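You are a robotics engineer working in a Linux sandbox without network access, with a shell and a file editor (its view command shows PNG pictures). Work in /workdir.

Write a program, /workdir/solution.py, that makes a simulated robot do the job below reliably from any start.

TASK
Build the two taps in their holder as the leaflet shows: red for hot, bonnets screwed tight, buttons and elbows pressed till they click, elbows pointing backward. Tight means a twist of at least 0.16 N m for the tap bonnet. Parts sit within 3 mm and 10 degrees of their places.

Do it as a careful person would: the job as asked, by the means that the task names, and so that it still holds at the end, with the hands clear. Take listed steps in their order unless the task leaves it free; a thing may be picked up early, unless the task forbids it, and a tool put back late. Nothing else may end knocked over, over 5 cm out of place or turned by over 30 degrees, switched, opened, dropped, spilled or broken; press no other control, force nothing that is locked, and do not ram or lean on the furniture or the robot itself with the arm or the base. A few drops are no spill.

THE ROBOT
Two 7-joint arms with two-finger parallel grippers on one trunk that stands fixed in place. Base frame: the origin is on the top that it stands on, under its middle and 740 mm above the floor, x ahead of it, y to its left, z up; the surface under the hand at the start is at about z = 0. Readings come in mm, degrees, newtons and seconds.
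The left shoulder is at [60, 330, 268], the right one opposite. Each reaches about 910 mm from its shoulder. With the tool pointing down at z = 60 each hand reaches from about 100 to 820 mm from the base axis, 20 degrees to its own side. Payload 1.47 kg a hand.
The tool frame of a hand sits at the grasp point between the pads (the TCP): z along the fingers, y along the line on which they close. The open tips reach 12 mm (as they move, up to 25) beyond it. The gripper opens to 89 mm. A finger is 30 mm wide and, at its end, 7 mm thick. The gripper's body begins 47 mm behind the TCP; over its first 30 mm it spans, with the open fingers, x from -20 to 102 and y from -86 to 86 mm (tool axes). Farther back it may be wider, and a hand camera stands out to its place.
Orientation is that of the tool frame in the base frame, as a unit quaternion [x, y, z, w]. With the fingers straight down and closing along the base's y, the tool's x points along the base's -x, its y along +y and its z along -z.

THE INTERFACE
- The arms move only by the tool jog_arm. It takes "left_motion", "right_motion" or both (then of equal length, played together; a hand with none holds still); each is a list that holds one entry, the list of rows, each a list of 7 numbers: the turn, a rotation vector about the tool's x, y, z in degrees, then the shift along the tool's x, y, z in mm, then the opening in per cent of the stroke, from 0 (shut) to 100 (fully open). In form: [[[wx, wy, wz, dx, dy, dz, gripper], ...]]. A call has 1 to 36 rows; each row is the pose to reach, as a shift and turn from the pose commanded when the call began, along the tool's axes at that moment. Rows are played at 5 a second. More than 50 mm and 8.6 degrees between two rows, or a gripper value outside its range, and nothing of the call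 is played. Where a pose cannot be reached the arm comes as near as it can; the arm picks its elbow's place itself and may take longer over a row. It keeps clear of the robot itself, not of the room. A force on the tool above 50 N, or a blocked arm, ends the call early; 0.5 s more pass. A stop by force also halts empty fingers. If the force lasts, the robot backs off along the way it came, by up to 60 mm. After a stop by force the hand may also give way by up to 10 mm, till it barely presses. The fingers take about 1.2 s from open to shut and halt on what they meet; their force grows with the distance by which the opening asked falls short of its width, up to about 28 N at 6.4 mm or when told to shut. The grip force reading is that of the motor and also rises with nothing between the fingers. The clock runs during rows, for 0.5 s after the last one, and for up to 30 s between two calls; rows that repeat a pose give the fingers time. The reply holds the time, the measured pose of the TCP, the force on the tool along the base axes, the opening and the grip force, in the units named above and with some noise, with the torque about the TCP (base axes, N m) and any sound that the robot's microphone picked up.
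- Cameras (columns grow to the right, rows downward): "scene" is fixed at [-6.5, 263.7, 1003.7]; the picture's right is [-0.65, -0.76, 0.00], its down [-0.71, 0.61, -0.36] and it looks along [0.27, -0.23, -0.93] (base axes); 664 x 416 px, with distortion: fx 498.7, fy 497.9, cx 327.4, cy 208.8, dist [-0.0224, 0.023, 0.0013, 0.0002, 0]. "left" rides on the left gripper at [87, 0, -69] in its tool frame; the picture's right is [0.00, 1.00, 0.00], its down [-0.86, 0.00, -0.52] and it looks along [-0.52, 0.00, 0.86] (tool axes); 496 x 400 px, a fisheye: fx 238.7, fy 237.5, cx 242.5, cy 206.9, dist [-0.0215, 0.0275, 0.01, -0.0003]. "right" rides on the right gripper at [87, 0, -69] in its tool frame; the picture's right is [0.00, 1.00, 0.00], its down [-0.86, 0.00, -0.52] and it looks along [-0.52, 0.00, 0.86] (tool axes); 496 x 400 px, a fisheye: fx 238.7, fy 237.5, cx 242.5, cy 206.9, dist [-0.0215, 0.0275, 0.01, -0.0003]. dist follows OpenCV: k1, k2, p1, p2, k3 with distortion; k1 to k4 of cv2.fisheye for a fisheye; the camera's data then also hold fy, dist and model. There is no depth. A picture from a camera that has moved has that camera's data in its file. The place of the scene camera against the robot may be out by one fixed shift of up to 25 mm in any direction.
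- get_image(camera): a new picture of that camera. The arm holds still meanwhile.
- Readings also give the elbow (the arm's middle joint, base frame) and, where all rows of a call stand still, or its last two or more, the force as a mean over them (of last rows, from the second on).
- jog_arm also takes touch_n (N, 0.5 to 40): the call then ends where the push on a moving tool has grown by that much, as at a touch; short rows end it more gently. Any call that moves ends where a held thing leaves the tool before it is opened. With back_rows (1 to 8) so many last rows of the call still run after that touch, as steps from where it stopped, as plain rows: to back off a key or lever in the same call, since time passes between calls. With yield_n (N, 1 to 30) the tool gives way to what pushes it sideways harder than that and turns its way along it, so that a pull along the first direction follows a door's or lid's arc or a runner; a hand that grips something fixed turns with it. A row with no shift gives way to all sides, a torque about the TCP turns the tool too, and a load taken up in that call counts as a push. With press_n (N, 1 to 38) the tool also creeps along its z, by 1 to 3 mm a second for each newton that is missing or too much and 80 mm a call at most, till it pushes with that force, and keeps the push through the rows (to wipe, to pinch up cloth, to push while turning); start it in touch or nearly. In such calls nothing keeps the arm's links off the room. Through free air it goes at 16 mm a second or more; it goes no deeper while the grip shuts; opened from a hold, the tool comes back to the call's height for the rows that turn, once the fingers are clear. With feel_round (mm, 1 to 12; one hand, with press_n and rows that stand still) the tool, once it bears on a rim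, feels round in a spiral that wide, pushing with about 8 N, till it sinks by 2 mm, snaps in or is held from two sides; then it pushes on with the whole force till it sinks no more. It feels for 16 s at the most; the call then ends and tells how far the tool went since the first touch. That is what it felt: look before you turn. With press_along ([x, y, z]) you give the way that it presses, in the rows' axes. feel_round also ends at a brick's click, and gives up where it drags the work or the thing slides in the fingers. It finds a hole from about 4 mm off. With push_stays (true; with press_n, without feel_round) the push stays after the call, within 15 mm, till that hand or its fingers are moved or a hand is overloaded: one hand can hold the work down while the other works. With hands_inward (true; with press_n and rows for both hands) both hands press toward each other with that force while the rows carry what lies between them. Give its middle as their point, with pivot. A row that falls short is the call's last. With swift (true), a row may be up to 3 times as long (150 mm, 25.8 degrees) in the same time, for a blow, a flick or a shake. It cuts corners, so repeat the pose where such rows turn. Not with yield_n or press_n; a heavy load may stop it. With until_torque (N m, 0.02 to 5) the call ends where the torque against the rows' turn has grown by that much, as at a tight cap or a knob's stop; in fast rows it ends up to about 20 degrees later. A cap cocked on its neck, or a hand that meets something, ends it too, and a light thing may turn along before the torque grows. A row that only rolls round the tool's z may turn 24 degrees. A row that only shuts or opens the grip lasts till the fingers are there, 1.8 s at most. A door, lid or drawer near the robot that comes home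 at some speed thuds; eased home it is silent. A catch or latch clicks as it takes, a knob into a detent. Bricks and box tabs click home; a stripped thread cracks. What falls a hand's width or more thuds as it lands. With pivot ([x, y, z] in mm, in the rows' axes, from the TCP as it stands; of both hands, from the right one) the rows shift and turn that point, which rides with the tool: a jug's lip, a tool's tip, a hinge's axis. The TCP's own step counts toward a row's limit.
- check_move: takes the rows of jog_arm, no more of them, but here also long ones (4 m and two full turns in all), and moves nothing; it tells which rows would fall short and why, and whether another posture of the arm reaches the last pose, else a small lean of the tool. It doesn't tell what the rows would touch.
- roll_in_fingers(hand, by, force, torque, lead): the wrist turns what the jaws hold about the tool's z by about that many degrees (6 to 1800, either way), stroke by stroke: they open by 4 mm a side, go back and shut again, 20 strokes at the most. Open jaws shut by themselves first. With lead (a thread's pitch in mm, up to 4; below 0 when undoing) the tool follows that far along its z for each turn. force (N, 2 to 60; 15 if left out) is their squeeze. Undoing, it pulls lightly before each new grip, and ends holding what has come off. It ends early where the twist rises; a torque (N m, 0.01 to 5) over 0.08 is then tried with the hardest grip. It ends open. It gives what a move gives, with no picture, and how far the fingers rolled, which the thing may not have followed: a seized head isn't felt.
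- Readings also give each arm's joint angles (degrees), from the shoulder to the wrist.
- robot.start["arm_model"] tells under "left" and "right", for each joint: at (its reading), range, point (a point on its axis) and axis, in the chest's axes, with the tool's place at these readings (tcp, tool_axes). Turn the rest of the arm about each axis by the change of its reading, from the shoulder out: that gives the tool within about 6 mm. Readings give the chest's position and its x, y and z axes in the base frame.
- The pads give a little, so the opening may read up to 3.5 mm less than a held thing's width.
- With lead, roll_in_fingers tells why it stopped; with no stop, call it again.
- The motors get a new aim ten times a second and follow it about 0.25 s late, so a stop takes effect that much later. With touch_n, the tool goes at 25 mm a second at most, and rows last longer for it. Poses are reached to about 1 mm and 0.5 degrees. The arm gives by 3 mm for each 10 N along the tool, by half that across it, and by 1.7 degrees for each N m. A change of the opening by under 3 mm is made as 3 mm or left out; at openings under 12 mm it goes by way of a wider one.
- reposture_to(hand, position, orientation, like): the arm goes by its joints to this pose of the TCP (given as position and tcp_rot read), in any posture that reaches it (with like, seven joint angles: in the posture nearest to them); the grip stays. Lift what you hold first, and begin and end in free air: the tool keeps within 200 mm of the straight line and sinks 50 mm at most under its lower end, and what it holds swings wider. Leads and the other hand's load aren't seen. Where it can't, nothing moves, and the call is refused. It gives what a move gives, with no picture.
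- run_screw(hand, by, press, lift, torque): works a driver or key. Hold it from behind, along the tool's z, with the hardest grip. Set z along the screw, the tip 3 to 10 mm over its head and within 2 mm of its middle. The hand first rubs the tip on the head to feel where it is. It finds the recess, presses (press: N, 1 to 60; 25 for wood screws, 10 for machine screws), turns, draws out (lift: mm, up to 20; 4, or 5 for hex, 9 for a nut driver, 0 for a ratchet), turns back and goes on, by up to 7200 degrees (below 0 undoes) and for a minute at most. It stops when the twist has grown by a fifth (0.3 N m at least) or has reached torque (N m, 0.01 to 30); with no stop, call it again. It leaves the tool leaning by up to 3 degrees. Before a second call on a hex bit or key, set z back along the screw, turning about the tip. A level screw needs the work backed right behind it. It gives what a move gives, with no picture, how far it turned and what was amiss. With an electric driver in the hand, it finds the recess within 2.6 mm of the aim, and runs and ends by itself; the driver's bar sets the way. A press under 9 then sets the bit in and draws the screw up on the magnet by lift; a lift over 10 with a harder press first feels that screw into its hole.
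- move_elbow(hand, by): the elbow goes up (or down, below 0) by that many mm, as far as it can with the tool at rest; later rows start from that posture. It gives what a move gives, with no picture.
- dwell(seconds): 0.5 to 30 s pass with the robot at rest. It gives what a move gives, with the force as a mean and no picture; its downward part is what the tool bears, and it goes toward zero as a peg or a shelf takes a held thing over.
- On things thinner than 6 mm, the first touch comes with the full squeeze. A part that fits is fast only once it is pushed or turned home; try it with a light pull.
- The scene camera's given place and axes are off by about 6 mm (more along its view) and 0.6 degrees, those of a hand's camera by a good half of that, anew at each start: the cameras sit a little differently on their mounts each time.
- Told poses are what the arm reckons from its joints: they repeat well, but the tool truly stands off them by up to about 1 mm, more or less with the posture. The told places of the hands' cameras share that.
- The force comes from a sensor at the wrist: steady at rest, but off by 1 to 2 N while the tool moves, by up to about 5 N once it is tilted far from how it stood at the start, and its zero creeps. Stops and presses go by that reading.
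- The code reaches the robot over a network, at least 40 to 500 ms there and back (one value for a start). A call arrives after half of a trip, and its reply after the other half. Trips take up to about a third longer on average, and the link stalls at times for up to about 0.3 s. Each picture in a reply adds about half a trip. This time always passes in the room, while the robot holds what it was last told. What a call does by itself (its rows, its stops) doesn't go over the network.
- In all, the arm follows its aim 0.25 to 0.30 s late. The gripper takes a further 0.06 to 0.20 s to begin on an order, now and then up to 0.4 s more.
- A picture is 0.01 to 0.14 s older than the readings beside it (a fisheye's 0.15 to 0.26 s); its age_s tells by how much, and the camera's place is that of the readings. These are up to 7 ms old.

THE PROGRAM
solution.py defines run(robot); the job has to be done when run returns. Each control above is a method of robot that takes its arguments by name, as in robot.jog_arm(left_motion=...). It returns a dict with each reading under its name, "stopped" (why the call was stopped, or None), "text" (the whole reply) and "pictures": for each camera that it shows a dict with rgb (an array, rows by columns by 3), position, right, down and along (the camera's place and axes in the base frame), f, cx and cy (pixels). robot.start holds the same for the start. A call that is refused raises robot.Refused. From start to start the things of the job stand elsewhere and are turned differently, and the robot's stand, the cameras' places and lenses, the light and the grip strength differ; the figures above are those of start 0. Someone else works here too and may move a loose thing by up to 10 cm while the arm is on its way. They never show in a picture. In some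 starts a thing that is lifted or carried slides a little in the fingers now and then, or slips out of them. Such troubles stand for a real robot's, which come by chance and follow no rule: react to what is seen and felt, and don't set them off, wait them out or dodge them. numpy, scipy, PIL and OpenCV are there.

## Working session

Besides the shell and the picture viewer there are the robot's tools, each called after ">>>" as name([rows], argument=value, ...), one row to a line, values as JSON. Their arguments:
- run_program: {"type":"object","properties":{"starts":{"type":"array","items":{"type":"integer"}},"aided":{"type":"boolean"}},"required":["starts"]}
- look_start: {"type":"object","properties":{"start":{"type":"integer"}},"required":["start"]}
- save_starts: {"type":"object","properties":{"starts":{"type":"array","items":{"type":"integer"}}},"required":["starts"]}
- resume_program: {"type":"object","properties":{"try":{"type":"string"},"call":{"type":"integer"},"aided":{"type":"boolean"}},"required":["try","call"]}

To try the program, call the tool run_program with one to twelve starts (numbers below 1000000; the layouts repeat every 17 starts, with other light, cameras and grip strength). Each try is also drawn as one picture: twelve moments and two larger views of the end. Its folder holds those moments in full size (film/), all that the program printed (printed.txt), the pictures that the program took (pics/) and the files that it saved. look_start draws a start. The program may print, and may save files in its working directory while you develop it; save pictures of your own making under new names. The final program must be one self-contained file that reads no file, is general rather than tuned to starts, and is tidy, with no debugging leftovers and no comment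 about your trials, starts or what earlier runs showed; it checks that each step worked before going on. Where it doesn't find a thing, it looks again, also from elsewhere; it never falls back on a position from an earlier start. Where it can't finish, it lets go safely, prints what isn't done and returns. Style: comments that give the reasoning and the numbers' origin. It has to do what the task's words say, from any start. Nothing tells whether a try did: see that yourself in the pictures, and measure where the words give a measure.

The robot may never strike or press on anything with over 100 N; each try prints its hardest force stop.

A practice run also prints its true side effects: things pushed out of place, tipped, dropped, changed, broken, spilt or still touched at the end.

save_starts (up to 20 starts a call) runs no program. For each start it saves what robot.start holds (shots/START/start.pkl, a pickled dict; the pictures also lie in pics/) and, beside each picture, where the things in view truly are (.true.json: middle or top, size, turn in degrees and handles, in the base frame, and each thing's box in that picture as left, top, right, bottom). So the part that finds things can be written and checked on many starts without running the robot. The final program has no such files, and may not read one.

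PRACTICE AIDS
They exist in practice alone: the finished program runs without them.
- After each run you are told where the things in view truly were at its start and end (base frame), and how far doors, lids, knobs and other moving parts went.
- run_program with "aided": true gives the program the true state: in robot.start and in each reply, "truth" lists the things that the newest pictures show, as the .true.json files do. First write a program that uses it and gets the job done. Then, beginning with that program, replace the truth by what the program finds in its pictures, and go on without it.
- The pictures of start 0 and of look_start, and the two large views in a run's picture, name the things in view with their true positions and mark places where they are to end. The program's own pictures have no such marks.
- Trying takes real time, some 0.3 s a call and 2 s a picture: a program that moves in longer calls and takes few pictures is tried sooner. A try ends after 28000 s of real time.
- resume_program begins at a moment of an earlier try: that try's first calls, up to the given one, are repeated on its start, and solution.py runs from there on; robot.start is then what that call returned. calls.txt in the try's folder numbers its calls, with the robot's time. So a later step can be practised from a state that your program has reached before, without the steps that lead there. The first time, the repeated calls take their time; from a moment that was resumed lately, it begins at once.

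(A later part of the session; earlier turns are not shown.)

```bash
cd /workdir && cat src/65_grasp.py src/70_survey.py
```

```text
# ---------------------------------------------------------------- choosing a grip

# The stretch of its axis on which the pads take a part, and its width there. The block goes by its web.
GRIPS = {"block": (26, 42, 8), "seal": (0.5, 11.5, 18), "plunger": (8, 45, 6), "spring": (0, 14, 13), "washer": (0, 5, 18),
         "bonnet": (2, 22, 34.5), "button": (0.5, 13.5, 24), "elbow": (0.5, 13, 21)}
# Heights of a part's lower end over the holder's foot: where it enters or is entered, where it comes to rest
# by its weight, and the highest at which it is guided well enough to be let go.
SEATS = {"block": (26, 10, 12), "seal": (66, 38, 61.5), "plunger": (66, 50, 58), "spring": (96, 55, 84),
         "washer": (96, 69.5, 84), "bonnet": (77, 64, 66.5), "button": (96, 89, 91), "elbow": (60, 51.5, 56)}
TWO_ENDED = ("seal", "spring", "washer")   # these go in either way up
STANDOFF = 30.0   # the open fingers come and go along their own direction for this far


class Grip:
    """A way to hold a part: its pose in the tool frame, its width there and the opening that the fingers need round it."""

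    def __init__(self, part, held, width, spare, worth):
        self.part, self.held, self.worth = part, held, worth
        self.width, self.open = width, width + spare

    @property
    def pick(self):
        return self.tool_for(self.part.T)

    def tool_for(self, T):
        """Where the tool stands when the part has the pose, or the poses, T."""
        return T @ np.linalg.inv(self.held)


def standing_off(T):
    return T @ pose(p=-STANDOFF * Z)


def leaning(T):
    return np.degrees(np.arccos(np.clip(-T[..., 2, 2], -1, 1)))


def pad_spots(width):
    """Places on the pads, and a little beyond their edges, where the middle of a grip may lie."""
    return np.array([(x, 0, reach(width) - z) for x in np.arange(-18, 18.1, 1) for z in np.arange(-6, 15.1, 0.5)])


def finger_headrooms(fingers, R, origin, spots, room):
    """Headrooms of the fingers with the origin on each spot. Raising the hand only adds to them, so few need looking up."""
    level, shifts = unit(np.cross(R[:, 1], Z)), -spots @ R.T
    used, which = np.unique(np.rint(shifts @ level), return_inverse=True)
    return room.headrooms(fingers @ R.T + origin + used[:, None, None] * level)[which] + shifts[:, 2:]


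def finger_room(fingers, R, origin, spots, room):
    """From 0 to 2, how much room the fingers have beside and under them; far below 0 where it is too little."""
    rooms = finger_headrooms(fingers, R, origin, spots, room)
    margin = room.widest(rooms, 1.2)
    return np.where(margin >= 2, np.minimum(margin, 8) / 8 + np.minimum(rooms[:, 1], 3) / 3, -np.inf)


def grips(part, seat, room, leans, spare, tight=False):
    """Ways to hold a part that leave the fingers room both where it lies and at its seat.

    The fingers close square to the part's axis, from any side and with any lean. A lying part is
    taken by a corner of the pads and goes in with the hand leaning the other way. With no seat,
    the part is only to be moved on the bench. In a tight place the pads' corners are offered too,
    which put the hand off to either side.
    """
    low, high, width = GRIPS[part.kind]
    _, rest, highest = SEATS[part.kind]
    tip, middle, grid = reach(width), (low + high) / 2 * Z, pad_spots(width)
    fingers, shut = finger_points(width, width + spare), finger_points(width)
    stretch = np.arange(low + 0.125, high, 0.25) - middle[2]
    yaws = (90, -90) if part.kind == "block" else heading(part.T[2, :3]) + np.arange(0, 360, 15)
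    found = []
    for lean in leans:
        axes = [R for R in (tool_axes(yaw, lean) for yaw in yaws)
                if leaning(part.T[:3, :3] @ R) < 62 and abs(part.T[2, :3] @ R[:, 1]) < 0.2]
        if not axes:
            continue
        on_pad = grid[:, None] + stretch[:, None] * axes[0][2]
        overlap = 0.25 * ((np.abs(on_pad[..., 0]) < PAD - 0.5) & (on_pad[..., 2] < tip)).sum(1)
        hold = 3 * np.minimum(overlap / min(high - low - 1, 14), 1) ** 0.5 - np.abs(grid[:, 0]) / 30
        # How low the part gets at its seat before the fingers meet something, from the best side.
        lowest = rest if seat is None else np.min([
            0.5 - finger_headrooms(shut, seat[:3, :3] @ tool_axes(yaw, lean), seat[:3, 3] + middle, grid, room)[:, 0]
            for yaw in range(0, 360, 45)], 0)
        hold -= 0.7 * np.clip((lowest - rest) / (highest - rest), 0, 1) ** 6
        good = (overlap >= min(3.9, 0.55 * (high - low))) & (lowest <= highest)
        spots, hold = grid[good], hold[good]
        for R in axes if good.any() else ():
            # Nothing of the part that is wider than the grip may be in the fingers' way.
            wide = (part.shape.cloud - middle) @ R
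            wide = wide[(np.abs(wide[:, 1]) > width / 2 + 1) & (np.abs(wide[:, 1]) < width / 2 + spare / 2 + 15)]
            wide = np.unique(np.rint(wide * (1, 0, 1)), axis=0) + spots[:, None]
            blocked = ((np.abs(wide[..., 0]) < PAD + 2) & (wide[..., 2] < tip + 2)).any(1)
            worth = hold + finger_room(fingers, part.T[:3, :3] @ R, placed(part.T, middle), spots, room) - 9 * blocked
            slant = (leaning(part.T[:3, :3] @ R) if seat is None else abs(lean)) / 90
            for k in {np.argmax(worth + 0.12 * side * spots[:, 0]) for side in ((-1, 0, 1) if tight else (0,))}:
                if worth[k] > 0:
                    found.append(Grip(part, pose(R.T, spots[k] - middle @ R), width, spare, worth[k] - slant - slant ** 2))
    return found


def outer_grips(part, room, spare):
    """More ways to hold a part just to move it: by its outermost points, wherever those face each other."""
    found = []
    for yaw in heading(part.T[:3, 2]) + np.arange(0, 360, 15):
        closing = tool_axes(yaw)[:, 1]
        along = part.cloud @ closing
        width, sides = np.ptp(along), [part.cloud[np.abs(along - end) < 1.2] for end in (along.min(), along.max())]
        middle = (sides[0].mean(0) + sides[1].mean(0)) / 2
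        # The pads' friction is 0.4; the line from contact to contact stays well within that.
        if width > 60 or unit(sides[1].mean(0) - middle) @ closing < 0.97:
            continue
        spots, fingers = pad_spots(width), finger_points(width, width + spare)
        for lean in range(-20, 61, 10):
            R = tool_axes(yaw, lean)
            on_pad = [(side[::len(side) // 40 + 1] - middle) @ R + spots[:, None] for side in sides]
            share = np.min([((np.abs(side[..., 0]) < PAD - 1) & (side[..., 2] < reach(width) - 1)).mean(1) for side in on_pad], 0)
            worth = np.where(share > 0.35, 2.5 * share ** 0.5 + finger_room(fingers, R, middle, spots, room), 0)
            if worth.max() > 0:
                tool = pose(R, middle - R @ spots[worth.argmax()])
                found.append(Grip(part, np.linalg.inv(tool) @ part.T, width, spare, worth.max() - abs(lean) / 90 - (lean / 90) ** 2))
    return found


def merits(arm, poses, width, room):
    """For tool poses: a merit for the hand's room and the arm's posture, and the posture. Cramped ones are a last resort."""
    margin = room.elbowroom(placed(poses, hand_points(width)), 4)
    q, merit = np.zeros((len(poses), 7)), np.full(len(poses), -np.inf)
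    fits = margin >= 3
    if fits.any():
        # The hand also has to get there, from behind and from above.
        off = standing_off(poses[fits])
        q[fits], merit[fits] = arm.postures(poses[fits], room, off, pose(p=50 * Z) @ off)
    return np.where(merit > CRAMPED, merit + np.minimum(margin, 25) / 25 - (merit < 0) * (2 - 8 * merit.clip(-1)), -np.inf), q


def release_heights(grip, seats, room):
    """For each way of turning the part on its seat, the lowest that it gets before the fingers meet something."""
    tools = grip.tool_for(seats)
    fingers = np.r_[finger_points(grip.width, grip.open), finger_points(grip.open) - STANDOFF / 2 * Z]
    return np.maximum(SEATS[grip.part.kind][1], 0.5 - room.headroom(placed(tools, fingers), 1))


def best_seating(arm, grip, seat, room, q_from, slack=0.0):
    """The best turn of the held part on its seat, as (worth, the part's pose when it is let go); None if there is none."""
    kind = grip.part.kind
    _, rest, highest = SEATS[kind]
    spins = np.array([0] if kind == "block" else range(-180, 180, 15))
    seats = np.array([seat @ pose(turn(Z, spin)) for spin in spins])
    heights = release_heights(grip, seats, room)
    seats[:, 2, 3] += heights
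    seats, spins, heights = (array[heights <= highest + slack] for array in (seats, spins, heights))
    if not len(seats):
        return None
    merit, q = merits(arm, grip.tool_for(seats), grip.open, room)
    # An elbow that is set on askew has to be turned afterwards.
    worth = merit - (heights - rest) / (highest - rest) - np.abs(q[:, 6] - q_from[6]) / 400 - (kind == "elbow") * (spins != 0) * 0.7
    return (worth.max(), seats[worth.argmax()]) if np.isfinite(worth.max()) else None


def picks(part, seat, arms, bench, like=None):
    """Lists of ways to pick a part up, as (worth, arm, grip, posture), the best first.

    A grip straight along the part's axis is the surest, so those come first; last come ways in which the
    fingers open less. With like, the hand's turn stays near that one.
    """
    room, whole, ways_up = bench.room(without=part), bench.room(), [part]
    if part.kind in TWO_ENDED and part.T[2, 2] < 0.7:
        ways_up.append(part.end_for_end())
    leans = range(-150, 151, 10) if seat is None else range(-90, 91, 10)
    for leans, spare in (((0,), 14), (leans, 14), (leans, 8)):
        ways, choices = [grip for way_up in ways_up for grip in grips(way_up, seat, room, leans, spare, spare < 10)], []
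        if seat is None and len(leans) > 1:
            ways += outer_grips(part, room, spare)
        for width in {round(grip.open) for grip in ways}:
            alike = [grip for grip in ways if round(grip.open) == width]
            poses = np.array([grip.pick for grip in alike])
            clear = whole.elbowroom(placed(standing_off(poses), np.r_[finger_points(width), hand_points(width)]), 2) >= 1
            for arm in arms:
                merit, q = merits(arm, poses, width, room)
                merit -= np.linalg.norm(poses[:, :2, 3] - arm.foot[:2], axis=1) / 1000 + 0.5 * (spare < 10)
                if like is not None:
                    merit -= np.linalg.norm(rotvec(like.T @ poses[:, :3, :3]), axis=1) / 200
                choices += [(grip.worth + merit[k], arm, grip, q[k]) for k, grip in enumerate(alike) if clear[k] and np.isfinite(merit[k])]
        yield sorted(choices, key=lambda choice: -choice[0])


class Plan:
    """Which arm takes a part, how, and to which pose on the bench if it cannot go straight to its seat."""

    def __init__(self, worth=-np.inf, arm=None, grip=None, stop=None):
        self.worth, self.arm, self.grip, self.stop = worth, arm, grip, stop


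def direct(part, seat, arms, bench, like=None):
    """The best way to take a part straight to its seat. An easy one is worth about 8, a bare one 3."""
    room, best = bench.room(without=part), Plan()
    for choices, enough in zip(picks(part, seat, arms, bench, like), (6.5, 4.5, 0)):
        tried = set()
        for worth, arm, grip, q in choices:
            # For a round part the seat looks the same from each side, so one grip of each lean tells for all.
            sort = arm.side, round(grip.held[0, 2], 1), 0 if part.shape.round else round(grip.held[1, 0], 1)
            if sort not in tried and worth + 2 > best.worth:
                tried.add(sort)
                seating = best_seating(arm, grip, seat, room, q)
                if seating and worth + seating[0] > best.worth:
                    best = Plan(worth + seating[0], arm, grip)
        if best.worth > enough:
            break
    return best


def on_bench(grip, R):
    """The held part's pose when the tool, turned as R, brings it down over the origin, and how far it has left to fall."""
    T = pose(R) @ grip.held
    cloud = placed(T, grip.part.shape.cloud)
    fall = max(cloud[:, 2].min() - (finger_points(grip.width, grip.open) @ R[2]).min() + 1, 0)
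    return shifted(T, -np.r_[cloud.mean(0)[:2], cloud[:, 2].min() - fall]), fall


def relay(part, seat, arms, bench, like=None):
    """The best way to move a part to a clearing, turned so that it can be taken to its seat from there.

    A part that stands on its head is laid on its side by swinging the hand from one lean to the other.
    """
    room, best, choices = bench.room(without=part), Plan(), []
    swings = (90, -90) if part.T[2, 2] < -0.7 and part.kind not in TWO_ENDED else (0,)
    for worth, arm, grip, _ in itertools.chain(*picks(part, None, arms, bench, like)):
        for R in (grip.pick[:3, :3] @ turn(Y, swing) for swing in swings):
            T, fall = on_bench(grip, R)
            if leaning(R) < 62 and fall < 16:
                choices.append((worth - fall / 10, arm, grip, T, fall))
    choices = sorted(choices, key=lambda choice: -choice[0])[:30]
    for place in bench.clearings(room)[:4] if choices else ():
        for yaw in range(0, 360, 45):
            shift = pose(turn(Z, yaw), place)
            poses = shift @ np.array([grip.tool_for(T) for _, _, grip, T, _ in choices])
            merit = {arm: merits(arm, poses, 40, room)[0] for arm in {choice[1] for choice in choices}}
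            first, arm, grip, T, fall = max(((worth + merit[arm][k] - abs(wrap(yaw)) / 400, arm, *rest)
                                             for k, (worth, arm, *rest) in enumerate(choices)), key=lambda choice: choice[0])
            if first > best.worth:
                second = direct(Part(part.kind, part.colour, shifted(shift @ T, -fall * Z)), seat, arms, bench).worth
                # The worse of the two moves counts most.
                worth = 0.8 * min(first, second) + 0.2 * max(first, second)
                if worth > best.worth:
                    best = Plan(worth, arm, grip, shift @ T)
        if best.worth > 5.5:
            break
    return best


def plan(part, seat, arms, bench, like=None):
    """The straight way, unless it is poor and a stop on the way is plainly better."""
    best = direct(part, seat, arms, bench, like)
    if best.worth < 4.5:
        other = relay(part, seat, arms, bench, like)
        best = other if other.worth > best.worth + 1 else best
    return best


# ---------------------------------------------------------------- looking round

def pictures_from(arm, poses, room, count=None):
    """Pictures from those of the poses that the arm can reach, up to a count."""
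    shots = []
    for T in poses:
        if len(shots) != count and arm.postures(T[None], room)[1][0] > 0:
            with contextlib.suppress(NoWay):
                arm.travel(T, room, 0.0)
                shots.append(arm.look())
    return shots


def sweep(arm, room, wanted, turned=0):
    """Pictures from two arcs round the arm's foot, 210 mm up, where their y is wanted."""
    stations = [(bearing + turned, 390, 210, 90) for bearing in range(-52, 53, 13)]
    stations += [(bearing + turned, 270, 210, 270) for bearing in range(91, -72, -18)]
    return pictures_from(arm, [T for T in (arm.station(*station) for station in stations) if wanted(T[1, 3])], room)


def survey(arms, bench):
    """Finds the holder, learns on it how the cameras are mounted, and takes stock of the bench."""
    room, shots, seen = bench.room(), [], []
    for arm in arms:
        arm.park(room)
    for turned in (0, 7):
        if not seen:
            shots += [shot for arm in arms for shot in sweep(arm, room, lambda y: abs(y) < 400, turned)]
            seen = [T for T in map(holder_in, shots) if T is not None]
    if not seen:
        raise Trouble("the holder was not found")
    holder = min(seen, key=lambda T: sum(np.linalg.norm(T[:3, 3] - other[:3, 3]) for other in seen))
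    middle = placed(holder, np.array([-17, 0, 15.0]))
    for arm in arms[::-1]:
        # Views from all round and with some lean tell the mount from the holder's place; the last are spares.
        views = [(35, 0, 8), (35, 0, 30), (110, 20, 25), (110, 0, 8), (180, -20, 10), (180, 0, 30), (250, 0, 8), (325, 20, 25),
                 (325, 0, 8), (285, 0, 25), (250, 20, 25), (215, 0, 15), (145, 0, 25), (70, -15, 10), (70, 15, 25)]
        poses = [view_of(middle, heading(middle - arm.foot) + arm.sign * twist, lean, 175, off) for twist, lean, off in views]
        try:
            calibrate(arm, pictures_from(arm, poses, room, 9))
        except Trouble:
            calibrate(arm, pictures_from(arm, [shifted(T, 25 * Z) for T in poses[::-1]], room))
        shots += sweep(arm, room, lambda y: abs(y) >= 400 and abs(y - holder[1, 3]) < 600)
        mine = [shot for shot in shots if shot.side == arm.side]
        arm.cast = np.median([shot.cast for shot in mine], 0)
        for shot in mine:
            shot.mount(arm.mount)
            shot.cast = arm.cast
    bench.holder = between(arms[0].holder, arms[1].holder, 0.5)
    bench.chart(shots)


def look_round(arm, bench, point, distance, count, R):
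    """Pictures of a point from above and from round about, with the hand turned as nearly like R as may be."""
    room, shots = bench.room(), []
    hand = np.r_[finger_points(0), hand_points(0)]
    facing = heading(R[:, 1]) - 90
    for slant, bearing in ((22, 90), (0, 0), (22, -90), (27, 180), (25, 135), (25, -135), (24, 0), (24, 45), (24, -45)):
        way = turn(Z, facing + bearing) @ turn(Y, slant) @ Z
        if len(shots) == count or room.headroom(point + np.arange(60, distance, 5)[:, None] * way, 5) < 0:
            continue
        options = [(yaw, lean, far) for yaw in range(-180, 180, 20) for lean in (0, -20, 20) for far in (0, 40, 90)]
        poses = np.array([pose(tool_axes(facing + yaw, lean), point + (distance + far) * way) @ pose(p=-CAMERA)
                          for yaw, lean, far in options])
        # The point has to lie well inside the picture, and short of the fingers.
        sight, cloud = -way @ poses[:, :3, :3], placed(poses, hand)
        good = (np.abs(np.degrees(np.arctan2(-sight[:, 0], sight[:, 2])) - 13) < 16) & (np.abs(sight[:, 1]) < 0.6)
        good &= (room.headroom(cloud, 14) > 10) & (cloud[..., 2].min(1) > room.loose_top + 10)
        if good.any():
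            poses, cost = poses[good], (np.abs(options) / (60, 25, 35)).sum(1)[good]
            merit = arm.postures(poses, room)[1]
            best = np.argsort(np.where(merit > 0, cost - 2 * merit, np.inf))[:2]
            shots += pictures_from(arm, poses[best], room, 1)
    return shots


def nearest_arm(arms, point):
    return min(arms, key=lambda arm: np.linalg.norm(point - arm.foot))


def inspect(arm, bench, part, R):
    """The part as close pictures show it, or None if it is not there; what lies round it is taken down anew."""
    shots = look_round(arm, bench, part.middle, 190 if part.kind == "block" else 160, 4, R)
    if len(shots) < 2:
        raise Trouble(f"the {arm.side} camera gets no view of it")
    known = part in bench.loose
    bench.forget(part)
    before = bench.loose
    bench.scan(shots, part.middle, np.full(2, 130 if part.kind == "block" else 90), close=True)
    for seen in bench.candidates(part.kind, part.colour):
        if np.linalg.norm(seen.middle - part.middle) < 25 and seen in bench.loose and seen not in before:
            bench.forget(seen)
            bench.loose.append(settle(seen, shots))
            return bench.loose[-1]
    if known:
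        bench.missed.append((part.kind, part.middle))
    return None


def search(arms, bench, point):
    """Looks round a point from higher up; with no point, over the whole bench."""
    if point is None:
        room, y = bench.room(), bench.holder[1, 3]
        shots = [shot for arm in arms for shot in sweep(arm, room, lambda there: abs(there - y) < 650, 5)]
        bench.scan(shots, np.array([300, y, 0]), np.array([340, 600]), close=False)
    else:
        arm, point = nearest_arm(arms, point), point * (1, 1, 0)
        R, shots = tool_axes(heading(point - arm.foot) + 90 * arm.sign), []
        for axes in (R, turn(Z, 180 * arm.sign) @ R):
            shots += look_round(arm, bench, point, 260, 3, axes)
        bench.scan(shots, point, np.full(2, 200), close=False)


def find(kind, colour, seat, arms, bench):
    """A loose part of a kind as the arm that is to take it has just seen it, and the plan for it."""
    everywhere = False
    while True:
        for _ in range(8):
            parts = bench.candidates(kind, colour)
            if not parts:
                break
            part, looked = parts[0], []
            best = plan(part, seat, arms, bench)
            arm = best.arm or nearest_arm(arms, part.middle)
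            # Each arm reckons places a little differently, so the one that takes the part has to have seen it.
            while part is not None and arm not in looked:
                R = best.grip.pick[:3, :3] if best.arm else tool_axes(heading(part.middle - arm.foot) + 90 * arm.sign)
                part = inspect(arm, bench, part, R)
                looked.append(arm)
                if part is not None:
                    best = plan(part, seat, arms, bench, R)
                    arm = best.arm or arm
            if part is not None:
                if best.arm is None:
                    for arm in arms:
                        arm.barred = []
                    raise Trouble("no way was found to take it to its place")
                return part, best
        places = [place for lost, place in bench.missed if lost == kind]
        if everywhere:
            raise Trouble("it was not found")
        everywhere = not places
        bench.missed = [entry for entry in bench.missed if everywhere or entry[1] is not places[-1]]
        search(arms, bench, None if everywhere else places[-1])
```

```bash
cd /workdir && cat src/75_handling.py src/80_job.py
```

```text
# ---------------------------------------------------------------- handling a part

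TOUCH = 4.0   # N; the force reading is off by up to 2 N while the tool moves

# How far apart the tries lie when a part does not go in: about the play that it has there.
PLAY = {"block": 0.7, "seal": 0.8, "plunger": 1.5, "spring": 2.0, "washer": 1.0, "bonnet": 0.9, "button": 0.8, "elbow": 0.6}
# The aim itself, then two rings round it.
TRIES = np.array([np.zeros(3)] + [turn(Z, bearing) @ X * far for far, bearings in (
    (1, (0, 180, 60, 240, 120, 300)), (1.9, (30, 210, 90, 270, 150, 330)), (2.7, (0, 180, 60, 240, 120, 300))) for bearing in bearings])


def holds(arm, grip):
    """Whether the opening is the part's width; pads and rubber give, so it may read up to 3.5 mm less."""
    return arm.opening == 0 and -3.5 < arm.width - grip.width < 2


def let_go(arm, grip):
    arm.fingers(grip.open)
    arm.move(standing_off(arm.aim), step=10)


def still_there(arm, part):
    """Whether one more picture bears out a part's place; someone may have moved it meanwhile."""
    seen = refine(part, [arm.look()])
    return seen.score > 0.4 * part.score and np.linalg.norm(seen.middle - part.middle) < (4 if part.shape.coils else 2.5)


def pick(arm, grip):
    """Takes a part that the open fingers stand off from."""
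    part = grip.part
    stop = arm.move(grip.pick, step=4, touch_n=TOUCH + 1)
    miss = (np.linalg.inv(grip.pick) @ arm.pose)[:3, 3]
    # Close to its own foot the robot ends a move early; the part may still lie between the pads.
    if stop and np.linalg.norm(miss * (1, 2, 1)) > (7 if stop == "fell short" else 2.5):
        arm.move(standing_off(grip.pick), step=10)
        arm.barred.append(grip.pick)
        raise Trouble(f"the fingers did not get to the {part.kind}")
    if stop and stop != "fell short":
        arm.move(shifted(arm.aim, 1.2 * Z))
    arm.fingers(0)
    if not holds(arm, grip):
        width = arm.width
        let_go(arm, grip)
        arm.barred.append(grip.pick)
        raise Trouble(f"the fingers shut to {width:.1f} mm, which is not the {part.kind}")
    # The fingers centre and square the part between them; along the pads it stays where it was.
    off = np.linalg.inv(arm.pose) @ grip.pick
    grip.held = pose(turn(Y, rotvec(off[:3, :3])[1]), off[:3, 3] * (1, 0, 1)) @ grip.held


def carry(arm, grip, T, room):
    """Takes the held part to a pose in free air."""
    arm.travel(grip.tool_for(T), room, 0.0, placed(grip.held, grip.part.shape.cloud[::7]))
    if not holds(arm, grip):
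        raise Trouble(f"the {grip.part.kind} slipped out")


def has_slid(arm, grip):
    """Looks at the held part and, if it has slid in the fingers, corrects the grip.

    One picture gives no depth, so the part is taken to have slid the way its weight pulls.
    """
    shot, part = arm.look(), grip.part
    start, closing = arm.pose @ grip.held, arm.pose[:3, 1]
    down = unit(closing * closing[2] - Z)
    still, slid = (match(part.kind, part.colour, np.array([shifted(start, slide * down) for slide in slides]), [shot], 0, 1)[0]
                   for slides in (np.arange(-2, 2.1, 0.5), np.arange(2, 12, 0.5)))
    rough = slid if slid.score > still.score + 0.1 else still
    x, agree = np.array([(rough.T - start)[:3, 3] @ down, 0]), rough.score
    if not part.shape.coils:
        finer, agree = adjust(lambda x, _: shifted(rough.T, x[0] * down + x[1] * closing), rough.edges, (3, 0.5), [shot], (3, 2))
        x += finer
    slid = agree > 0.4 and x[0] > 1.8
    arm.noted = x, agree
    if slid:
        grip.held = np.linalg.inv(arm.pose) @ shifted(start, x[0] * down)
    return slid


def put_down(arm, grip, T, room):
    """Sets the held part down on the bench, in a pose that it can rest in."""
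    carry(arm, grip, shifted(T, 15 * Z), room)
    if arm.move(grip.tool_for(shifted(T, 0.3 * Z)), step=2, touch_n=TOUCH):
        arm.move(shifted(arm.aim, 1.2 * Z))
    let_go(arm, grip)


def insert(arm, grip, seat, target, entry, room):
    """Lowers the held part on to its seat and lets go.

    seat is the place on the map, target the same as this arm has measured it, and entry the place of
    the stem's loose top, which the part has to find first.
    """
    kind = grip.part.kind
    mouth, rest, highest = SEATS[kind]
    for _ in range(3):
        seating = best_seating(arm, grip, seat, room, arm.q, slack=1.5)
        if seating is None:
            raise Trouble(f"the {kind} does not fit in as it is held")
        goal = target @ np.linalg.inv(seat) @ seating[1]
        lowest, off = goal[2, 3] - target[2, 3], (entry - target[:3, 3]) * (1, 1, 0)

        def at(height, aside):
            return grip.tool_for(shifted(goal, (height - lowest) * Z + aside))

        carry(arm, grip, shifted(goal, (max(mouth, 96 * (kind == "bonnet")) + 15 - lowest) * Z + off), room)
        if not has_slid(arm, grip):
            break
    for aside in TRIES * PLAY[kind]:
        stop = arm.move(at(mouth + 3, off + aside), step=4, touch_n=TOUCH)
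        stop = stop or arm.move(at(max(mouth - 4, lowest), off + aside), at(lowest, aside * (not off.any())), step=1.5, touch_n=TOUCH)
        if not holds(arm, grip):
            raise Trouble(f"the {kind} slipped out")
        height = (arm.pose @ grip.held)[2, 3] - target[2, 3]
        if not stop or height < highest + 1:
            if stop:
                arm.move(shifted(arm.aim, 1.2 * Z))
            let_go(arm, grip)
            return
        arm.move(shifted(arm.aim, max(mouth + 3 - height, 3) * Z), step=4)
    raise Trouble(f"the {kind} does not go in")


def upright(arms, points, yaws, spins, fingers, room):
    """The arm and the turn in which a hand, fingers down, can stand at a point and turn through the spins.

    points holds the place as each arm reckons it; the arm that is already out has the first call.
    """
    options = []
    for arm in arms:
        for yaw in yaws:
            poses = np.array([pose(tool_axes(yaw + spin), points[arm]) for spin in spins])
            merit, q = merits(arm, poses, max(fingers), room)
            margin = room.elbowroom(placed(poses, finger_points(*fingers)), 1).min()
            if np.isfinite(merit).all() and np.abs(np.diff(q, axis=0)).max(initial=0) < 60:
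                options.append((merit.min() + min(margin, 8) / 4 - arm.parked - abs(q[0, 6] - arm.q[6]) / 400, arm, yaw))
    if not options:
        raise Trouble("no hand can stand upright there")
    return max(options, key=lambda option: option[0])[1:]


def press(arm, touch, most, room):
    """Presses with the shut fingertips, which meet the part at the pose touch, till it clicks; tells whether it did."""
    arm.travel(shifted(touch, 15 * Z), room, 0.0)
    arm.wait()
    zero, arm.heard = arm.force, ""
    arm.move(shifted(touch, -2 * Z), step=1.5, touch_n=TOUCH)
    for _ in range(16):
        push = arm.force - zero
        if "snap" in arm.heard or push[2] > most:
            break
        # Under load the arm also gives sideways, by 0.15 mm a newton; left so, that would tip the block.
        arm.move(shifted(arm.aim, np.r_[0.15 * push[:2], -1.3]))
    arm.move(shifted(arm.aim, 20 * Z), step=5)
    return "snap" in arm.heard


# ---------------------------------------------------------------- the job

# The leaflet's steps; all but the first are done for both taps.
STEPS = [("block", "white")] + [(kind, colour) for kind in ("seal", "plunger", "spring", "washer", "bonnet", "button", "elbow")
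                                for colour in SIDES]
# How high a part's lower end stands over the holder's foot in the finished tap.
HOME = {"block": 10, "seal": 38, "plunger": 50, "spring": 55, "washer": 69.5, "bonnet": 56, "button": 88, "elbow": 50.3}
COLOURS = {"block": "white", "seal": "orange", "spring": "steel", "washer": "brass", "bonnet": "white"}
TWIST = 0.28   # N m; well over the 0.16 asked for, and under half of what the thread bears


def glints(chamber, shots):
    """Whether grey wire glints over a plunger's coloured disc.

    Against the chamber's white rim, the grey there spreads by 0.3 to 0.4 with a spring and by 0.1 to 0.2 without.
    """
    spreads = []
    for shot in shots:
        mouth, rim = (shot.project(placed(chamber.T, points)) for points in (tube(8, 56, 56, 0.7), ring(56 * Z, 11, BRIGHT)[:, 0]))
        disc = mouth[np.linalg.norm((shot.at_height(mouth, HOME["spring"]) - chamber.middle)[:, :2], axis=1) < 7.5]
        grey = (shot.rgb / shot.cast).min(2)
        spreads.append(np.ptp(np.percentile(shot.sample(disc[None], grey), (30, 90))) / np.median(shot.sample(rim[None], grey)))
    return np.median(spreads) > 0.22


class Job:
    def __init__(self, robot):
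        self.robot = robot
        self.arms = [Arm(robot, side) for side in ("left", "right")]
        for arm, other in (self.arms, self.arms[::-1]):
            arm.other = other
        self.bench = Bench(self.arms)
        # The block and the tops of the stems have play. Where they were last seen is kept in the holder's frame.
        self.block, self.stems = pose(p=PLATE * Z), {}
        self.done = []
        self.doubted = np.zeros(3)   # where a part last seemed to have gone from

    @property
    def arm(self):
        """The arm that is out."""
        return min(self.arms, key=lambda arm: arm.parked)

    def seat(self, kind, tap, arm=None):
        """The frame under a part's place, level with the holder's foot: on the map, or as an arm finds it."""
        point = np.array([POST * (kind == "elbow"), SPACING * SIDES.get(tap, 0), 50])
        if arm is None or kind == "block":
            return (arm or self.bench).holder @ pose(p=point * (1, 1, 0))
        return arm.holder @ pose(turn(Z, heading(self.block[:3, 0])), placed(self.block, point) * (1, 1, 0))

    def part(self, kind, tap, height, arm=None):
        return Part(kind, COLOURS.get(kind, tap), shifted(self.seat(kind, tap, arm), height * Z))

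    def bring(self, kind, tap):
        """Finds a part, takes it to its seat, with a stop on the way if need be, and lets go of it there."""
        bench, seat = self.bench, self.seat(kind, tap)
        for _ in range(3):
            part, best = find(kind, tap, seat, self.arms, bench)
            arm, grip = best.arm, best.grip
            arm.travel(standing_off(grip.pick), bench.room(), grip.open)
            # One picture can mislead: a part that is then found in the same place again is taken.
            if not still_there(arm, part) and np.linalg.norm(part.middle - self.doubted) > 2:
                self.doubted = part.middle
                raise Trouble("it is no longer where it was seen")
            pick(arm, grip)
            bench.forget(part)
            room = bench.room()
            try:
                if best.stop is None:
                    target = self.seat(kind, tap, arm)
                    entry = placed(arm.holder, self.stems[tap]) if kind in ("spring", "washer", "bonnet") else target[:3, 3]
                    return insert(arm, grip, seat, target, entry, room)
                put_down(arm, grip, best.stop, room)
                bench.loose.append(Part(kind, part.colour, best.stop, 1.0))
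            except Trouble:
                arm.wait()
                if holds(arm, grip):
                    self.set_aside(arm, grip, room)
                    arm.barred.append(grip.pick)
                    raise
                place = (arm.pose @ grip.held)[:3, 3]
                let_go(arm, grip)
                # What is lost over the seat may have fallen into it.
                if np.linalg.norm((place - seat[:3, 3])[:2]) < 20:
                    return
                bench.missed.append((kind, place))
                raise
        raise Trouble("it cannot be taken to its place")

    def set_aside(self, arm, grip, room):
        """Sets a held part down: where it was, else on a clearing, else straight under the hand."""
        part, lowered = grip.part, on_bench(grip, grip.pick[:3, :3])[0]
        for T in [part.T] + [shifted(lowered, place) for place in self.bench.clearings(room)[:3]] + [None]:
            with contextlib.suppress(NoWay):
                if T is None:
                    arm.move(shifted(arm.aim, -arm.aim[2, 3] * Z), step=4, touch_n=TOUCH)
                    T = arm.pose @ grip.held
                    let_go(arm, grip)
                else:
                    put_down(arm, grip, T, room)
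                return self.bench.loose.append(Part(part.kind, part.colour, T, 1.0))

    def look(self, kind, tap):
        """Looks at the block and at a part that should stand on it; gives the part as seen."""
        arm = self.arm
        point = shifted(self.seat(kind, tap), 60 * Z)[:3, 3]
        shots = look_round(arm, self.bench, point, 150, 3, arm.pose[:3, :3])
        if len(shots) < 2:
            arm = arm.other
            shots = look_round(arm, self.bench, point, 150, 3, tool_axes(heading(point - arm.foot) + 90 * arm.sign))
        part = self.part(kind, tap, SEATS[kind][1], arm)
        if kind in ("bonnet", "button", "elbow"):
            poses = np.array([self.part(kind, tap, height, arm).T @ pose(turn(Z, spin))
                              for height in np.arange(HOME[kind], SEATS[kind][1] + 4, 1.5)
                              for spin in ([0] if part.shape.round else range(0, 360, 8))])
            part = match(kind, part.colour, poses, shots, 1.2, 1.2)[0]
        others = [self.part(*step, HOME[step[0]], arm) for step in self.done if step[0] in ("bonnet", "button", "elbow")]
        block = refine(Part("block", "white", shifted(arm.holder, PLATE * Z)), shots, tilt=0.3, rise=0.3,
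                       among=others + [part] * (kind in ("bonnet", "button", "elbow")))
        local = np.linalg.inv(arm.holder) @ block.T
        if block.score > 0.3 and np.linalg.norm(local[:3, 3] - PLATE * Z) < 2.5 and np.linalg.norm(rotvec(local[:3, :3])) < 3:
            self.block = local
        elif kind != "block":
            raise Trouble("the block does not sit in its holder")
        if kind in ("plunger", "spring", "washer"):
            chamber = Part("chamber", "white", shifted(self.seat(kind, tap, arm), PLATE * Z))
            plunger = refine(self.part("plunger", tap, HOME["plunger"], arm), shots, tilt=2, rise=3,
                             among=[chamber] + [part] * (kind == "washer"))
            self.stems[tap] = placed(np.linalg.inv(arm.holder) @ plunger.T, plunger.shape.height * Z)
            if kind == "spring":
                # A spring that has missed the stem pushes the plunger over.
                return Part(kind, part.colour, part.T, plunger.score > 0.5 and glints(chamber, shots))
            return plunger if kind == "plunger" else refine(part, shots, tilt=3, rise=3, among=[plunger])
        if kind == "seal":
            # Deep in the chamber it shows only by its colour, which must not reach up the wall.
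            tints = [(shot, shot.tints(["orange"])[..., 0]) for shot in shots]
            face, mouth = placed(part.T, tube(5, 12, 12, 2)), placed(part.T, tube(9, 28, 28, 1))
            part.score = max(float(shot.sample(shot.project(face)[None], tint).mean()) for shot, tint in tints)
            for shot, tint in tints:
                wall = mouth[np.linalg.norm(shot.at_height(shot.project(mouth), part.T[2, 3] + 12) - face.mean(0), axis=1) > 11.5]
                if len(wall) > 15:
                    part.score -= float(shot.sample(shot.project(wall)[None], tint).mean())
            return part
        return block if kind == "block" else refine(part, shots, tilt=3, rise=3)

    def sits(self, kind, tap):
        """The part's pose on its seat, if it is seen to stand there, loose or home; else None."""
        part = self.look(kind, tap)
        if kind == "seal" and part.score < 0:
            # It has jammed askew in the mouth, where flat fingertips set it straight.
            self.push(kind, tap, SEATS[kind][0], 6)
            part = self.look(kind, tap)
        off = np.linalg.inv(self.seat(kind, tap, self.arm)) @ part.T
        if (part.score > 0.3 and HOME[kind] - 2.5 < off[2, 3] < SEATS[kind][1] + 3
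                and np.hypot(*off[:2, 3]) < 3 and off[2, 2] > 0.99):
            return off
        return None

    def over(self, kind, tap, height):
        return {arm: shifted(self.seat(kind, tap, arm), height * Z)[:3, 3] for arm in self.arms}

    def screw(self, tap, height):
        """Screws a bonnet down a turn at a time; the hand drifts as it rolls, so it is centred again for each."""
        room, width = self.bench.room(), GRIPS["bonnet"][2]
        points = self.over("bonnet", tap, height + 7 + reach(width))
        arm, yaw = upright(self.arms, points, range(0, 360, 30), (0, -35, -70, -35, 0, 35, 70), (width, width + 10), room)
        at = pose(tool_axes(yaw), points[arm])
        arm.travel(standing_off(at), room, width + 10)
        # The thread's pitch is 2 mm and it is four turns long.
        stop = None
        for turns in range(7):
            if stop or arm.move(shifted(at, max(-2 * turns, HOME["bonnet"] - height) * Z), step=4, touch_n=TOUCH + 2):
                break
            stop = arm.read(self.robot.roll_in_fingers(hand=arm.side, by=360, force=25, torque=TWIST, lead=2))["stopped"]
            arm.aim = arm.pose
        arm.move(standing_off(arm.aim), step=10)
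        return "torque asked for" in (stop or "")

    def aim_elbow(self, tap, spin):
        """Takes a loose elbow by its top, with the nozzle between the fingers, and turns it by spin."""
        room, spins = self.bench.room(), np.linspace(0, spin, int(abs(spin) / 20) + 2)
        # Held this high, the links of the fingers pass over the buttons.
        points = self.over("elbow", tap, 71 + reach(18))
        nozzle = heading(self.bench.holder[:3, 0]) - spin
        arm, yaw = upright(self.arms, points, (nozzle, nozzle + 180), spins, (18, 28), room)
        at = pose(tool_axes(yaw), points[arm])
        arm.travel(standing_off(at), room, 28)
        if not arm.move(at, step=3, touch_n=TOUCH):
            arm.fingers(0)
            arm.move(*(pose(tool_axes(yaw + spin), points[arm]) for spin in spins[1:]))
            arm.fingers(28)
        arm.move(standing_off(arm.aim), step=10)

    def push(self, kind, tap, top, most):
        """Presses on a part, whose top stands at a height, with no more than a force; tells whether it clicked."""
        points, room = self.over(kind, tap, top + reach(0)), self.bench.room()
        arm, yaw = upright(self.arms, points, range(0, 360, 30), (0,), (0,), room)
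        return press(arm, pose(tool_axes(yaw), points[arm]), most, room)

    def fit(self, kind, tap):
        """One step of the leaflet: it is worked on, and looked at after each go, till it is seen to be done."""
        name = kind if kind == "block" else f"{tap} tap's {kind}"
        brought, fast, troubles = False, False, []
        for arm in self.arms:
            arm.barred = []
        for _ in range(12):
            try:
                if not brought:
                    self.bring(kind, tap)
                    self.bench.fitted.append(self.part(kind, tap, SEATS[kind][1]))
                    brought, fast = True, SEATS[kind][1] == HOME[kind]
                T = self.sits(kind, tap)
                if T is None:
                    brought = False
                    self.bench.missed.append((kind, self.bench.fitted.pop().middle))
                    raise Trouble("it is not on its seat")
                spin = -heading((self.block @ T)[:3, 0]) if kind == "elbow" else 0
                if abs(spin) > (7 if fast else 4):
                    # Turning an elbow undoes its catch.
                    fast = False
                    self.aim_elbow(tap, spin)
                elif fast and T[2, 3] < HOME[kind] + (1.5 if kind == "bonnet" else 3):
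                    self.bench.fitted[-1] = self.part(kind, tap, HOME[kind])
                    return self.done.append((kind, tap))
                elif kind == "bonnet":
                    fast = self.screw(tap, T[2, 3])
                else:
                    # A button clicks at about 10 N and an elbow at about 22; either stands 1 mm higher till then.
                    fast = self.push(kind, tap, HOME[kind] + SHAPES[kind].height + 1, 24 if kind == "button" else 36)
            except Trouble as trouble:
                print(f"The {name}: {trouble}.")
                troubles.append(str(trouble))
                if troubles.count(troubles[-1]) > 4:
                    break
        raise Trouble(f"the {name} could not be fitted")

    def clear_hands(self):
        for arm in self.arms:
            # An arm that finds no way to its rest has at least risen clear.
            with contextlib.suppress(Trouble):
                if not arm.parked:
                    arm.park(self.bench.room())


def run(robot):
    job = Job(robot)
    try:
        survey(job.arms, job.bench)
        for step in STEPS:
            job.fit(*step)
        print("Both taps are built.")
    except Trouble as trouble:
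        print(f"Stopped: {trouble}. Not done:", ", ".join(f"{kind} ({tap})" for kind, tap in STEPS[len(job.done):]))
    job.clear_hands()
```

```bash
cd /workdir && cat src/40_parts.py src/50_holder.py src/55_clutter.py
```

```text
# ---------------------------------------------------------------- the parts
#
# All sizes are in mm and were measured in close pictures. The holder's frame lies on the bench midway
# between its sockets, with x pointing backward (away from the labels) and y towards HOT. A part's frame
# lies in the middle of its lower end, with z pointing up when the part is fitted.

SIDES = {"red": 1, "blue": -1}
SPACING = 42.0        # from the middle to each tap
POST = 50.0           # from a tap back to the post that takes its elbow
BOARD = 6.0           # top of the parts board
RAIL = 13.0           # top of the two short rails on it, where the washers lie
PLATE = 10.0          # top of the holder's plate, on which the block's legs come to stand
SOCKET_TOP = 26.0


def rod(radius, low, high, x=0.0, y=0.0):
    """An upright cylinder: its two ends and its radius."""
    return np.array([x, y, low], float), np.array([x, y, high], float), radius


def across(axis):
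    """Two unit vectors square to an axis and to each other."""
    first = unit(np.cross(axis, Y if abs(axis[1]) < 0.9 else X))
    return np.array([first, np.cross(axis, first)])


class Shape:
    """A part as a set of cylinders, with the mouths of its bores and the turns in which it comes to rest."""

    def __init__(self, rods, rests, bores=(), coils=0, bulk=()):
        self.solid, self.coils = () if coils else rods, coils
        self.cloud = np.concatenate([*bulk] + [placed(pose(np.c_[across(unit(b - a)).T, unit(b - a)], a),
                                                      tube(radius, 0, np.linalg.norm(b - a), 1.0)) for a, b, radius in rods])
        self.middle, self.height = self.cloud.mean(0), self.cloud[:, 2].max()
        self.rests = [pose(R, -(R @ self.middle) * (1, 1, 0) - (self.cloud @ R[2]).min() * Z) for R in rests]
        self.round = all(not a[:2].any() and not b[:2].any() for a, b, _ in rods)
        self.radius = max(radius for _, _, radius in rods)
        rims = []
        for a, b, radius in rods:
            axis = unit(b - a)
            for share in np.linspace(0, 1, max(coils, 2)):
                rims.append(self.rim(a + share * (b - a), axis, radius, 1, 2 * share - 1))
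        self.rims = np.concatenate(rims)
        self.mouths = [self.rim(np.array(middle, float), Z, radius, -1, way) for middle, radius, way in bores]

    @staticmethod
    def rim(middle, axis, radius, outward, upward):
        angle = np.linspace(0, 2 * np.pi, int(2.5 * radius) + 6, endpoint=False)
        out = np.c_[np.cos(angle), np.sin(angle)] @ across(axis)
        return np.stack([middle + radius * out, np.cross(axis, out), outward * out + upward * axis], 1)

    def edges(self, eyes):
        """For each eye: the edge points (place, direction, way out), which lie on the outline and which are in sight."""
        edges = [np.broadcast_to(rim, (len(eyes), *rim.shape)) for rim in (self.rims, *self.mouths)]
        for a, b, radius in self.solid:
            axis, count = unit(b - a), int(np.linalg.norm(b - a) / 2.5) + 1
            away = eyes - a - np.outer((eyes - a) @ axis, axis)
            near = np.minimum(radius / (np.linalg.norm(away, axis=1, keepdims=True) + 1e-9), 1)
            for way in (1, -1):
                out = (near * unit(away) + way * np.sqrt(1 - near ** 2) * np.cross(axis, unit(away)))[:, None]
                points = a + (b - a) * (np.arange(count)[:, None] + 0.5) / count + radius * out
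                edges.append(np.stack(np.broadcast_arrays(points, axis, out), 2))
        edges = np.concatenate(edges, 1)
        return edges, *self.misses(eyes, edges[:, :, 0] + 0.2 * edges[:, :, 2])

    def misses(self, eyes, points):
        """Which rays from the eyes through the points miss the shape altogether, and which do up to their point."""
        ray = points - eyes[:, None]
        outline, visible = np.ones((2, *ray.shape[:2]), bool)
        for a, b, radius in self.solid:
            # The stretch of each ray between the cylinder's ends, and the stretch within its wall.
            axis, length = unit(b - a), np.linalg.norm(b - a)
            start, rise = ((eyes - a) @ axis)[:, None], ray @ axis + 1e-9
            ends = np.sort([-start / rise, (length - start) / rise], 0)
            flat, offset = ray @ across(axis).T, ((eyes - a) @ across(axis).T)[:, None]
            square = np.sum(flat ** 2, 2) + 1e-9
            nearest = -np.sum(flat * offset, 2) / square
            half = np.sqrt(np.maximum(nearest ** 2 - (np.sum(offset ** 2, 2) - radius ** 2) / square, 0))
            enter, leave = np.maximum(ends[0], nearest - half), np.minimum(ends[1], nearest + half)
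            outline &= enter >= leave
            visible &= enter >= np.minimum(leave, 1)
        return outline, visible


UPRIGHT, LYING, UPSIDE_DOWN = np.eye(3), turn(Y, 90), turn(Y, 180)
TAPS = (SPACING, -SPACING)
SHAPES = {
    "seal": Shape([rod(9, 0, 12)], [UPRIGHT, LYING]),
    # A plunger lies on the edge of its disc and the end of its stem.
    "plunger": Shape([rod(8.5, 0, 5), rod(3, 5, 46)], [UPRIGHT, turn(Y, 97.5)]),
    "spring": Shape([rod(6, 0.5, 13.5)], [UPRIGHT], coils=5),
    "washer": Shape([rod(9, 0, 5)], [UPRIGHT, LYING]),
    "bonnet": Shape([rod(17.3, 0, 23.3)], [UPRIGHT, LYING, UPSIDE_DOWN], [((0, 0, 24), 3.5, 1), ((0, 0, 0), 12.5, -1)]),
    "button": Shape([rod(12, 0, 14)], [UPRIGHT, LYING]),
    # An elbow's nozzle points along its x; it lies on its socket and the nozzle's end, either way round.
    "elbow": Shape([rod(10.5, 0, 13), rod(9, 13, 27), (20 * Z, 20 * Z + 26.5 * X, 4.5)],
                   [LYING @ turn(Z, 76), LYING @ turn(Z, -76), UPRIGHT, UPSIDE_DOWN]),
    # The block has two chambers joined by a web, and behind each a post on a leg, joined to it by a pipe.
    "block": Shape([part for y in TAPS for part in (rod(14.3, 18, 44, 0, y), rod(12.5, 44, 56, 0, y),
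                                                    rod(9, 24, 39, POST, y), rod(5.5, 39, 50, POST, y))],
                   [UPRIGHT], [((0, y, 56), 9.65, 1) for y in TAPS],
                   bulk=[box((-4, -SPACING, 22), (4, SPACING, 42), 1)] + [
                       cloud for y in TAPS for cloud in (tube(9, 0, 18, 2, (0, y)), tube(4, 0, 24, 2, (POST, y)),
                                                         box((0, y - 5, 27), (POST, y + 5, 38), 1))]),
    "chamber": Shape([rod(14.3, 18, 44), rod(12.5, 44, 56)], [UPRIGHT], [((0, 0, 56), 9.65, 1)], bulk=[tube(9, 0, 18, 2)]),
}

# ---------------------------------------------------------------- the holder

def holder_edges(sockets):
    edges = []
    for colour, side in SIDES.items():
        middle, drop = np.array([-34, side * SPACING, PLATE + 0.2]), DROPS[colour]
        for way in (1, -1):
            edges.append(line(middle + way * 10 * X - 27 * Y, middle + way * 10 * X + 27 * Y, way * X, drop, 16))
            edges.append(line(middle + way * 27 * Y - 10 * X, middle + way * 27 * Y + 10 * X, way * Y, drop, 6))
        if sockets:
            edges.append(ring(np.array([0, side * SPACING, SOCKET_TOP]), 14.05, BRIGHT, 32))
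    return np.concatenate(edges)


def holder_in(shot):
    """The holder's pose from its two labels, 54 by 20 mm each, or None."""
    labels = {colour: [] for colour in SIDES}
    for colour in SIDES:
        for outline in shot.blobs(colour):
            flat = shot.at_height(outline, PLATE)[:, :2].astype(np.float32)
            middle, size, angle = cv2.minAreaRect(flat)
            if abs(max(size) - 53) < 8 and abs(min(size) - 19) < 6 and shot.holds(outline).all():
                labels[colour].append((np.r_[middle, 0], angle + 90 * (size[1] > size[0])))
    for (hot, hot_angle), (cold, cold_angle) in itertools.product(labels["red"], labels["blue"]):
        across = heading(hot - cold)
        askew = max(abs(wrap(2 * (angle - across))) / 2 for angle in (hot_angle, cold_angle))
        if abs(np.linalg.norm(hot - cold) - 2 * SPACING) < 9 and askew < 12:
            R = turn(Z, across - 90)
            return pose(R, (hot + cold) / 2 + R @ (34, 0, 0))
    return None


def view_of(point, yaw, lean, distance, off):
    """The tool pose whose camera sees the point from a distance, off degrees from the tool's z."""
    R = tool_axes(yaw, lean)
    return pose(R, point - R @ (CAMERA + distance * turn(Y, -off) @ Z))


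def calibrate(arm, shots):
    """Fits the camera's mount and the holder's pose, as this arm reckons it, to pictures from all round."""
    sightings = [(shot, holder_in(shot)) for shot in shots]
    sightings = [(shot, T) for shot, T in sightings if T is not None]
    if len(sightings) < 5:
        raise Trouble(f"the {arm.side} camera saw the holder's labels in too few pictures")
    shots, first = [shot for shot, _ in sightings], sightings[0][1]
    labels = np.array([(-34, SPACING, PLATE), (-34, -SPACING, PLATE)])
    pixels = [shot.project(placed(T, labels)) for shot, T in sightings]
    spread = np.r_[8, 8, 8, 0.5, 0.5, 0.5, 1, 20, 20, 1, 5]
    start = np.zeros(len(spread))

    def place(x, shot):
        x = x + start
        shot.mount(x[:7])
        return shifted(first @ pose(turn(Z, x[10])), x[7:10])

    def label_misses(x):
        poses = [place(x, shot) for shot in shots]
        return np.r_[np.ravel([shot.project(placed(T, labels)) - uv for shot, T, uv in zip(shots, poses, pixels)]), x / spread]

    # The mount may be 10 mm out, too far for edges to find each other, so the labels' middles go first.
    start = optimize.least_squares(label_misses, np.zeros(len(spread)), loss="soft_l1").x
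    edges = holder_edges(sockets=True)
    x, agree = adjust(place, lambda eye: edges, spread, shots, (3, 2, 2))
    if agree < 0.6:
        raise Trouble(f"the {arm.side} camera's pictures of the holder do not agree")
    arm.mount, arm.holder = (x + start)[:7], place(x, shots[0])
    return agree


# ---------------------------------------------------------------- what else stands on the bench

def clutter_in(shots):
    """Points on the edges of whatever stands higher than 35 mm.

    Each picture is cast on one level after another. An edge lies on the level where the other
    pictures show an edge of the same direction at the same place.
    """
    cell, corner, size = 2.5, np.array([-150, -900]), (720, 360)
    levels = np.arange(0, 181, 4.0)
    focal, half = 110, 140
    square = np.stack(np.meshgrid(*[np.arange(-half, half + 1.0)] * 2, indexing="ij"), -1) / focal
    views = []
    for shot in shots:
        # The picture as a plain camera that looks straight down would give it, rows along x, columns along y.
        points = shot.eye + 300 * np.dstack([square, -np.ones(square.shape[:2])])
        light = shot.sample(shot.project(points), cv2.GaussianBlur(shot.light(), (0, 0), 1.2))
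        slope = np.dstack(np.gradient(light))
        seen = ndimage.binary_erosion(shot.sees(points), iterations=3)
        slope *= seen[..., None] / np.sqrt(np.sum(slope ** 2, 2, keepdims=True) + 0.03 ** 2)
        views.append((shot.eye, np.dstack([slope, np.sum(slope ** 2, 2), seen]).astype(np.float32)))
    agreement = []
    for z in levels:
        total = np.zeros((*size[::-1], 4), np.float32)
        for eye, view in views:
            if eye[2] > z + 40:
                zoom = (eye[2] - z) / focal / cell
                x, y = (eye[:2] - corner) / cell - zoom * half
                total += cv2.warpAffine(view, np.array([[zoom, 0, y], [0, zoom, x]]), size)
        count = total[..., 3]
        # The mean product of two pictures' slopes; few pictures count for less.
        pairs = (np.sum(total[..., :2] ** 2, 2) - total[..., 2]) / (count * (count - 1) + 6)
        agreement.append(cv2.GaussianBlur(pairs, (0, 0), 1.0))
    agreement, found = np.array(agreement), []
    for index, (eye, view) in enumerate(views):
        rays = eye[:2] + square[view[..., 2] > 0.5][:, None] * (eye[2] - levels)[:, None]
        i, j = np.moveaxis(np.rint((rays - corner) / cell).astype(int), -1, 0)
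        along = agreement[np.arange(len(levels)), i.clip(0, size[1] - 1), j.clip(0, size[0] - 1)]
        best, row = along.argmax(1), np.arange(len(along))
        rival = np.where(np.abs(levels - levels[best, None]) > 20, along, 0).max(1)
        sure = (along[row, best] > np.maximum(0.12, 1.5 * rival)) & (levels[best] > 35) & (i[row, best] < size[1])
        found.append(np.c_[rays[row, best], levels[best], np.full(len(row), index)][sure])
    found = np.concatenate(found)
    # A point stands only where at least three pictures put it.
    voxels = np.unique(np.c_[np.rint(found[:, :3] / 8), found[:, 3]], axis=0)[:, :3]
    voxels, votes = np.unique(voxels, axis=0, return_counts=True)
    return voxels[votes >= 3] * 8


def leaflet_in(points):
    """The leaflet, a sheet 420 mm wide and 265 high that leans back by 35 degrees, as points on top of it.

    Only its lower part is in view. Also tells which of the points belong to it.
    """
    slope, best = np.tan(np.radians(55)), (0, None, None)
    for yaw in range(-20, 21):
        local = points @ turn(Z, yaw)
        # Cast along the slope on to the bench, the sheet's points gather on its lower edge.
        votes = np.histogram2d(local[:, 0] - local[:, 2] / slope, local[:, 1], (np.arange(300, 702, 2), np.arange(-900, 905, 5)))[0]
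        votes = ndimage.gaussian_filter(ndimage.uniform_filter(votes, (3, 82)), 1.5)
        i, j = np.unravel_index(votes.argmax(), votes.shape)
        best = max(best, (votes.max(), yaw, (301 + 2 * i, 5 * j - 900, 0)), key=lambda entry: entry[0])
    if best[1] is None:
        raise Trouble("the leaflet was not found")
    T = pose(turn(Z, best[1])) @ pose(p=best[2])
    x, y, z = placed(np.linalg.inv(T), points).T
    T = T @ pose(p=np.percentile(y[(np.abs(x - z / slope) < 8) & (np.abs(y) < 245)], (1, 99)).mean() * Y)
    ramp, local = box((-6, -215, 0), (300, 215, 0), 1.5), placed(np.linalg.inv(T), points)
    return (placed(T, ramp + np.minimum(slope * (ramp[:, :1] + 8), 275) * Z),
            (local[:, 0] > -15) & (np.abs(local[:, 1]) < 235))


def filled(points):
    """Points on top of the solid things whose edges were found; a stray point with few neighbours is left out."""
    points = points[spatial.KDTree(points).query_ball_point(points, 17, return_length=True) > 3]
    if not len(points):
        return np.zeros((0, 3))
    low = points.min(0) * (1, 1, 0) - (60, 60, 0)
    cells = ((points - low)[:, :2] / 4).astype(int)
    heights = np.zeros(cells.max(0) + 16, np.float32)
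    np.maximum.at(heights, tuple(cells.T), points[:, 2].astype(np.float32) + 4)
    # A lid shows only by its rim, so whatever a disc of 70 mm cannot enter is filled in.
    heights = cv2.morphologyEx(cv2.dilate(heights, np.ones((2, 2))), cv2.MORPH_CLOSE, cv2.getStructuringElement(cv2.MORPH_ELLIPSE, (17, 17)))
    heights = np.kron(heights, np.ones((2, 2)))
    return np.c_[np.argwhere(heights) * 2 - 3, heights[heights > 0]] + low
```

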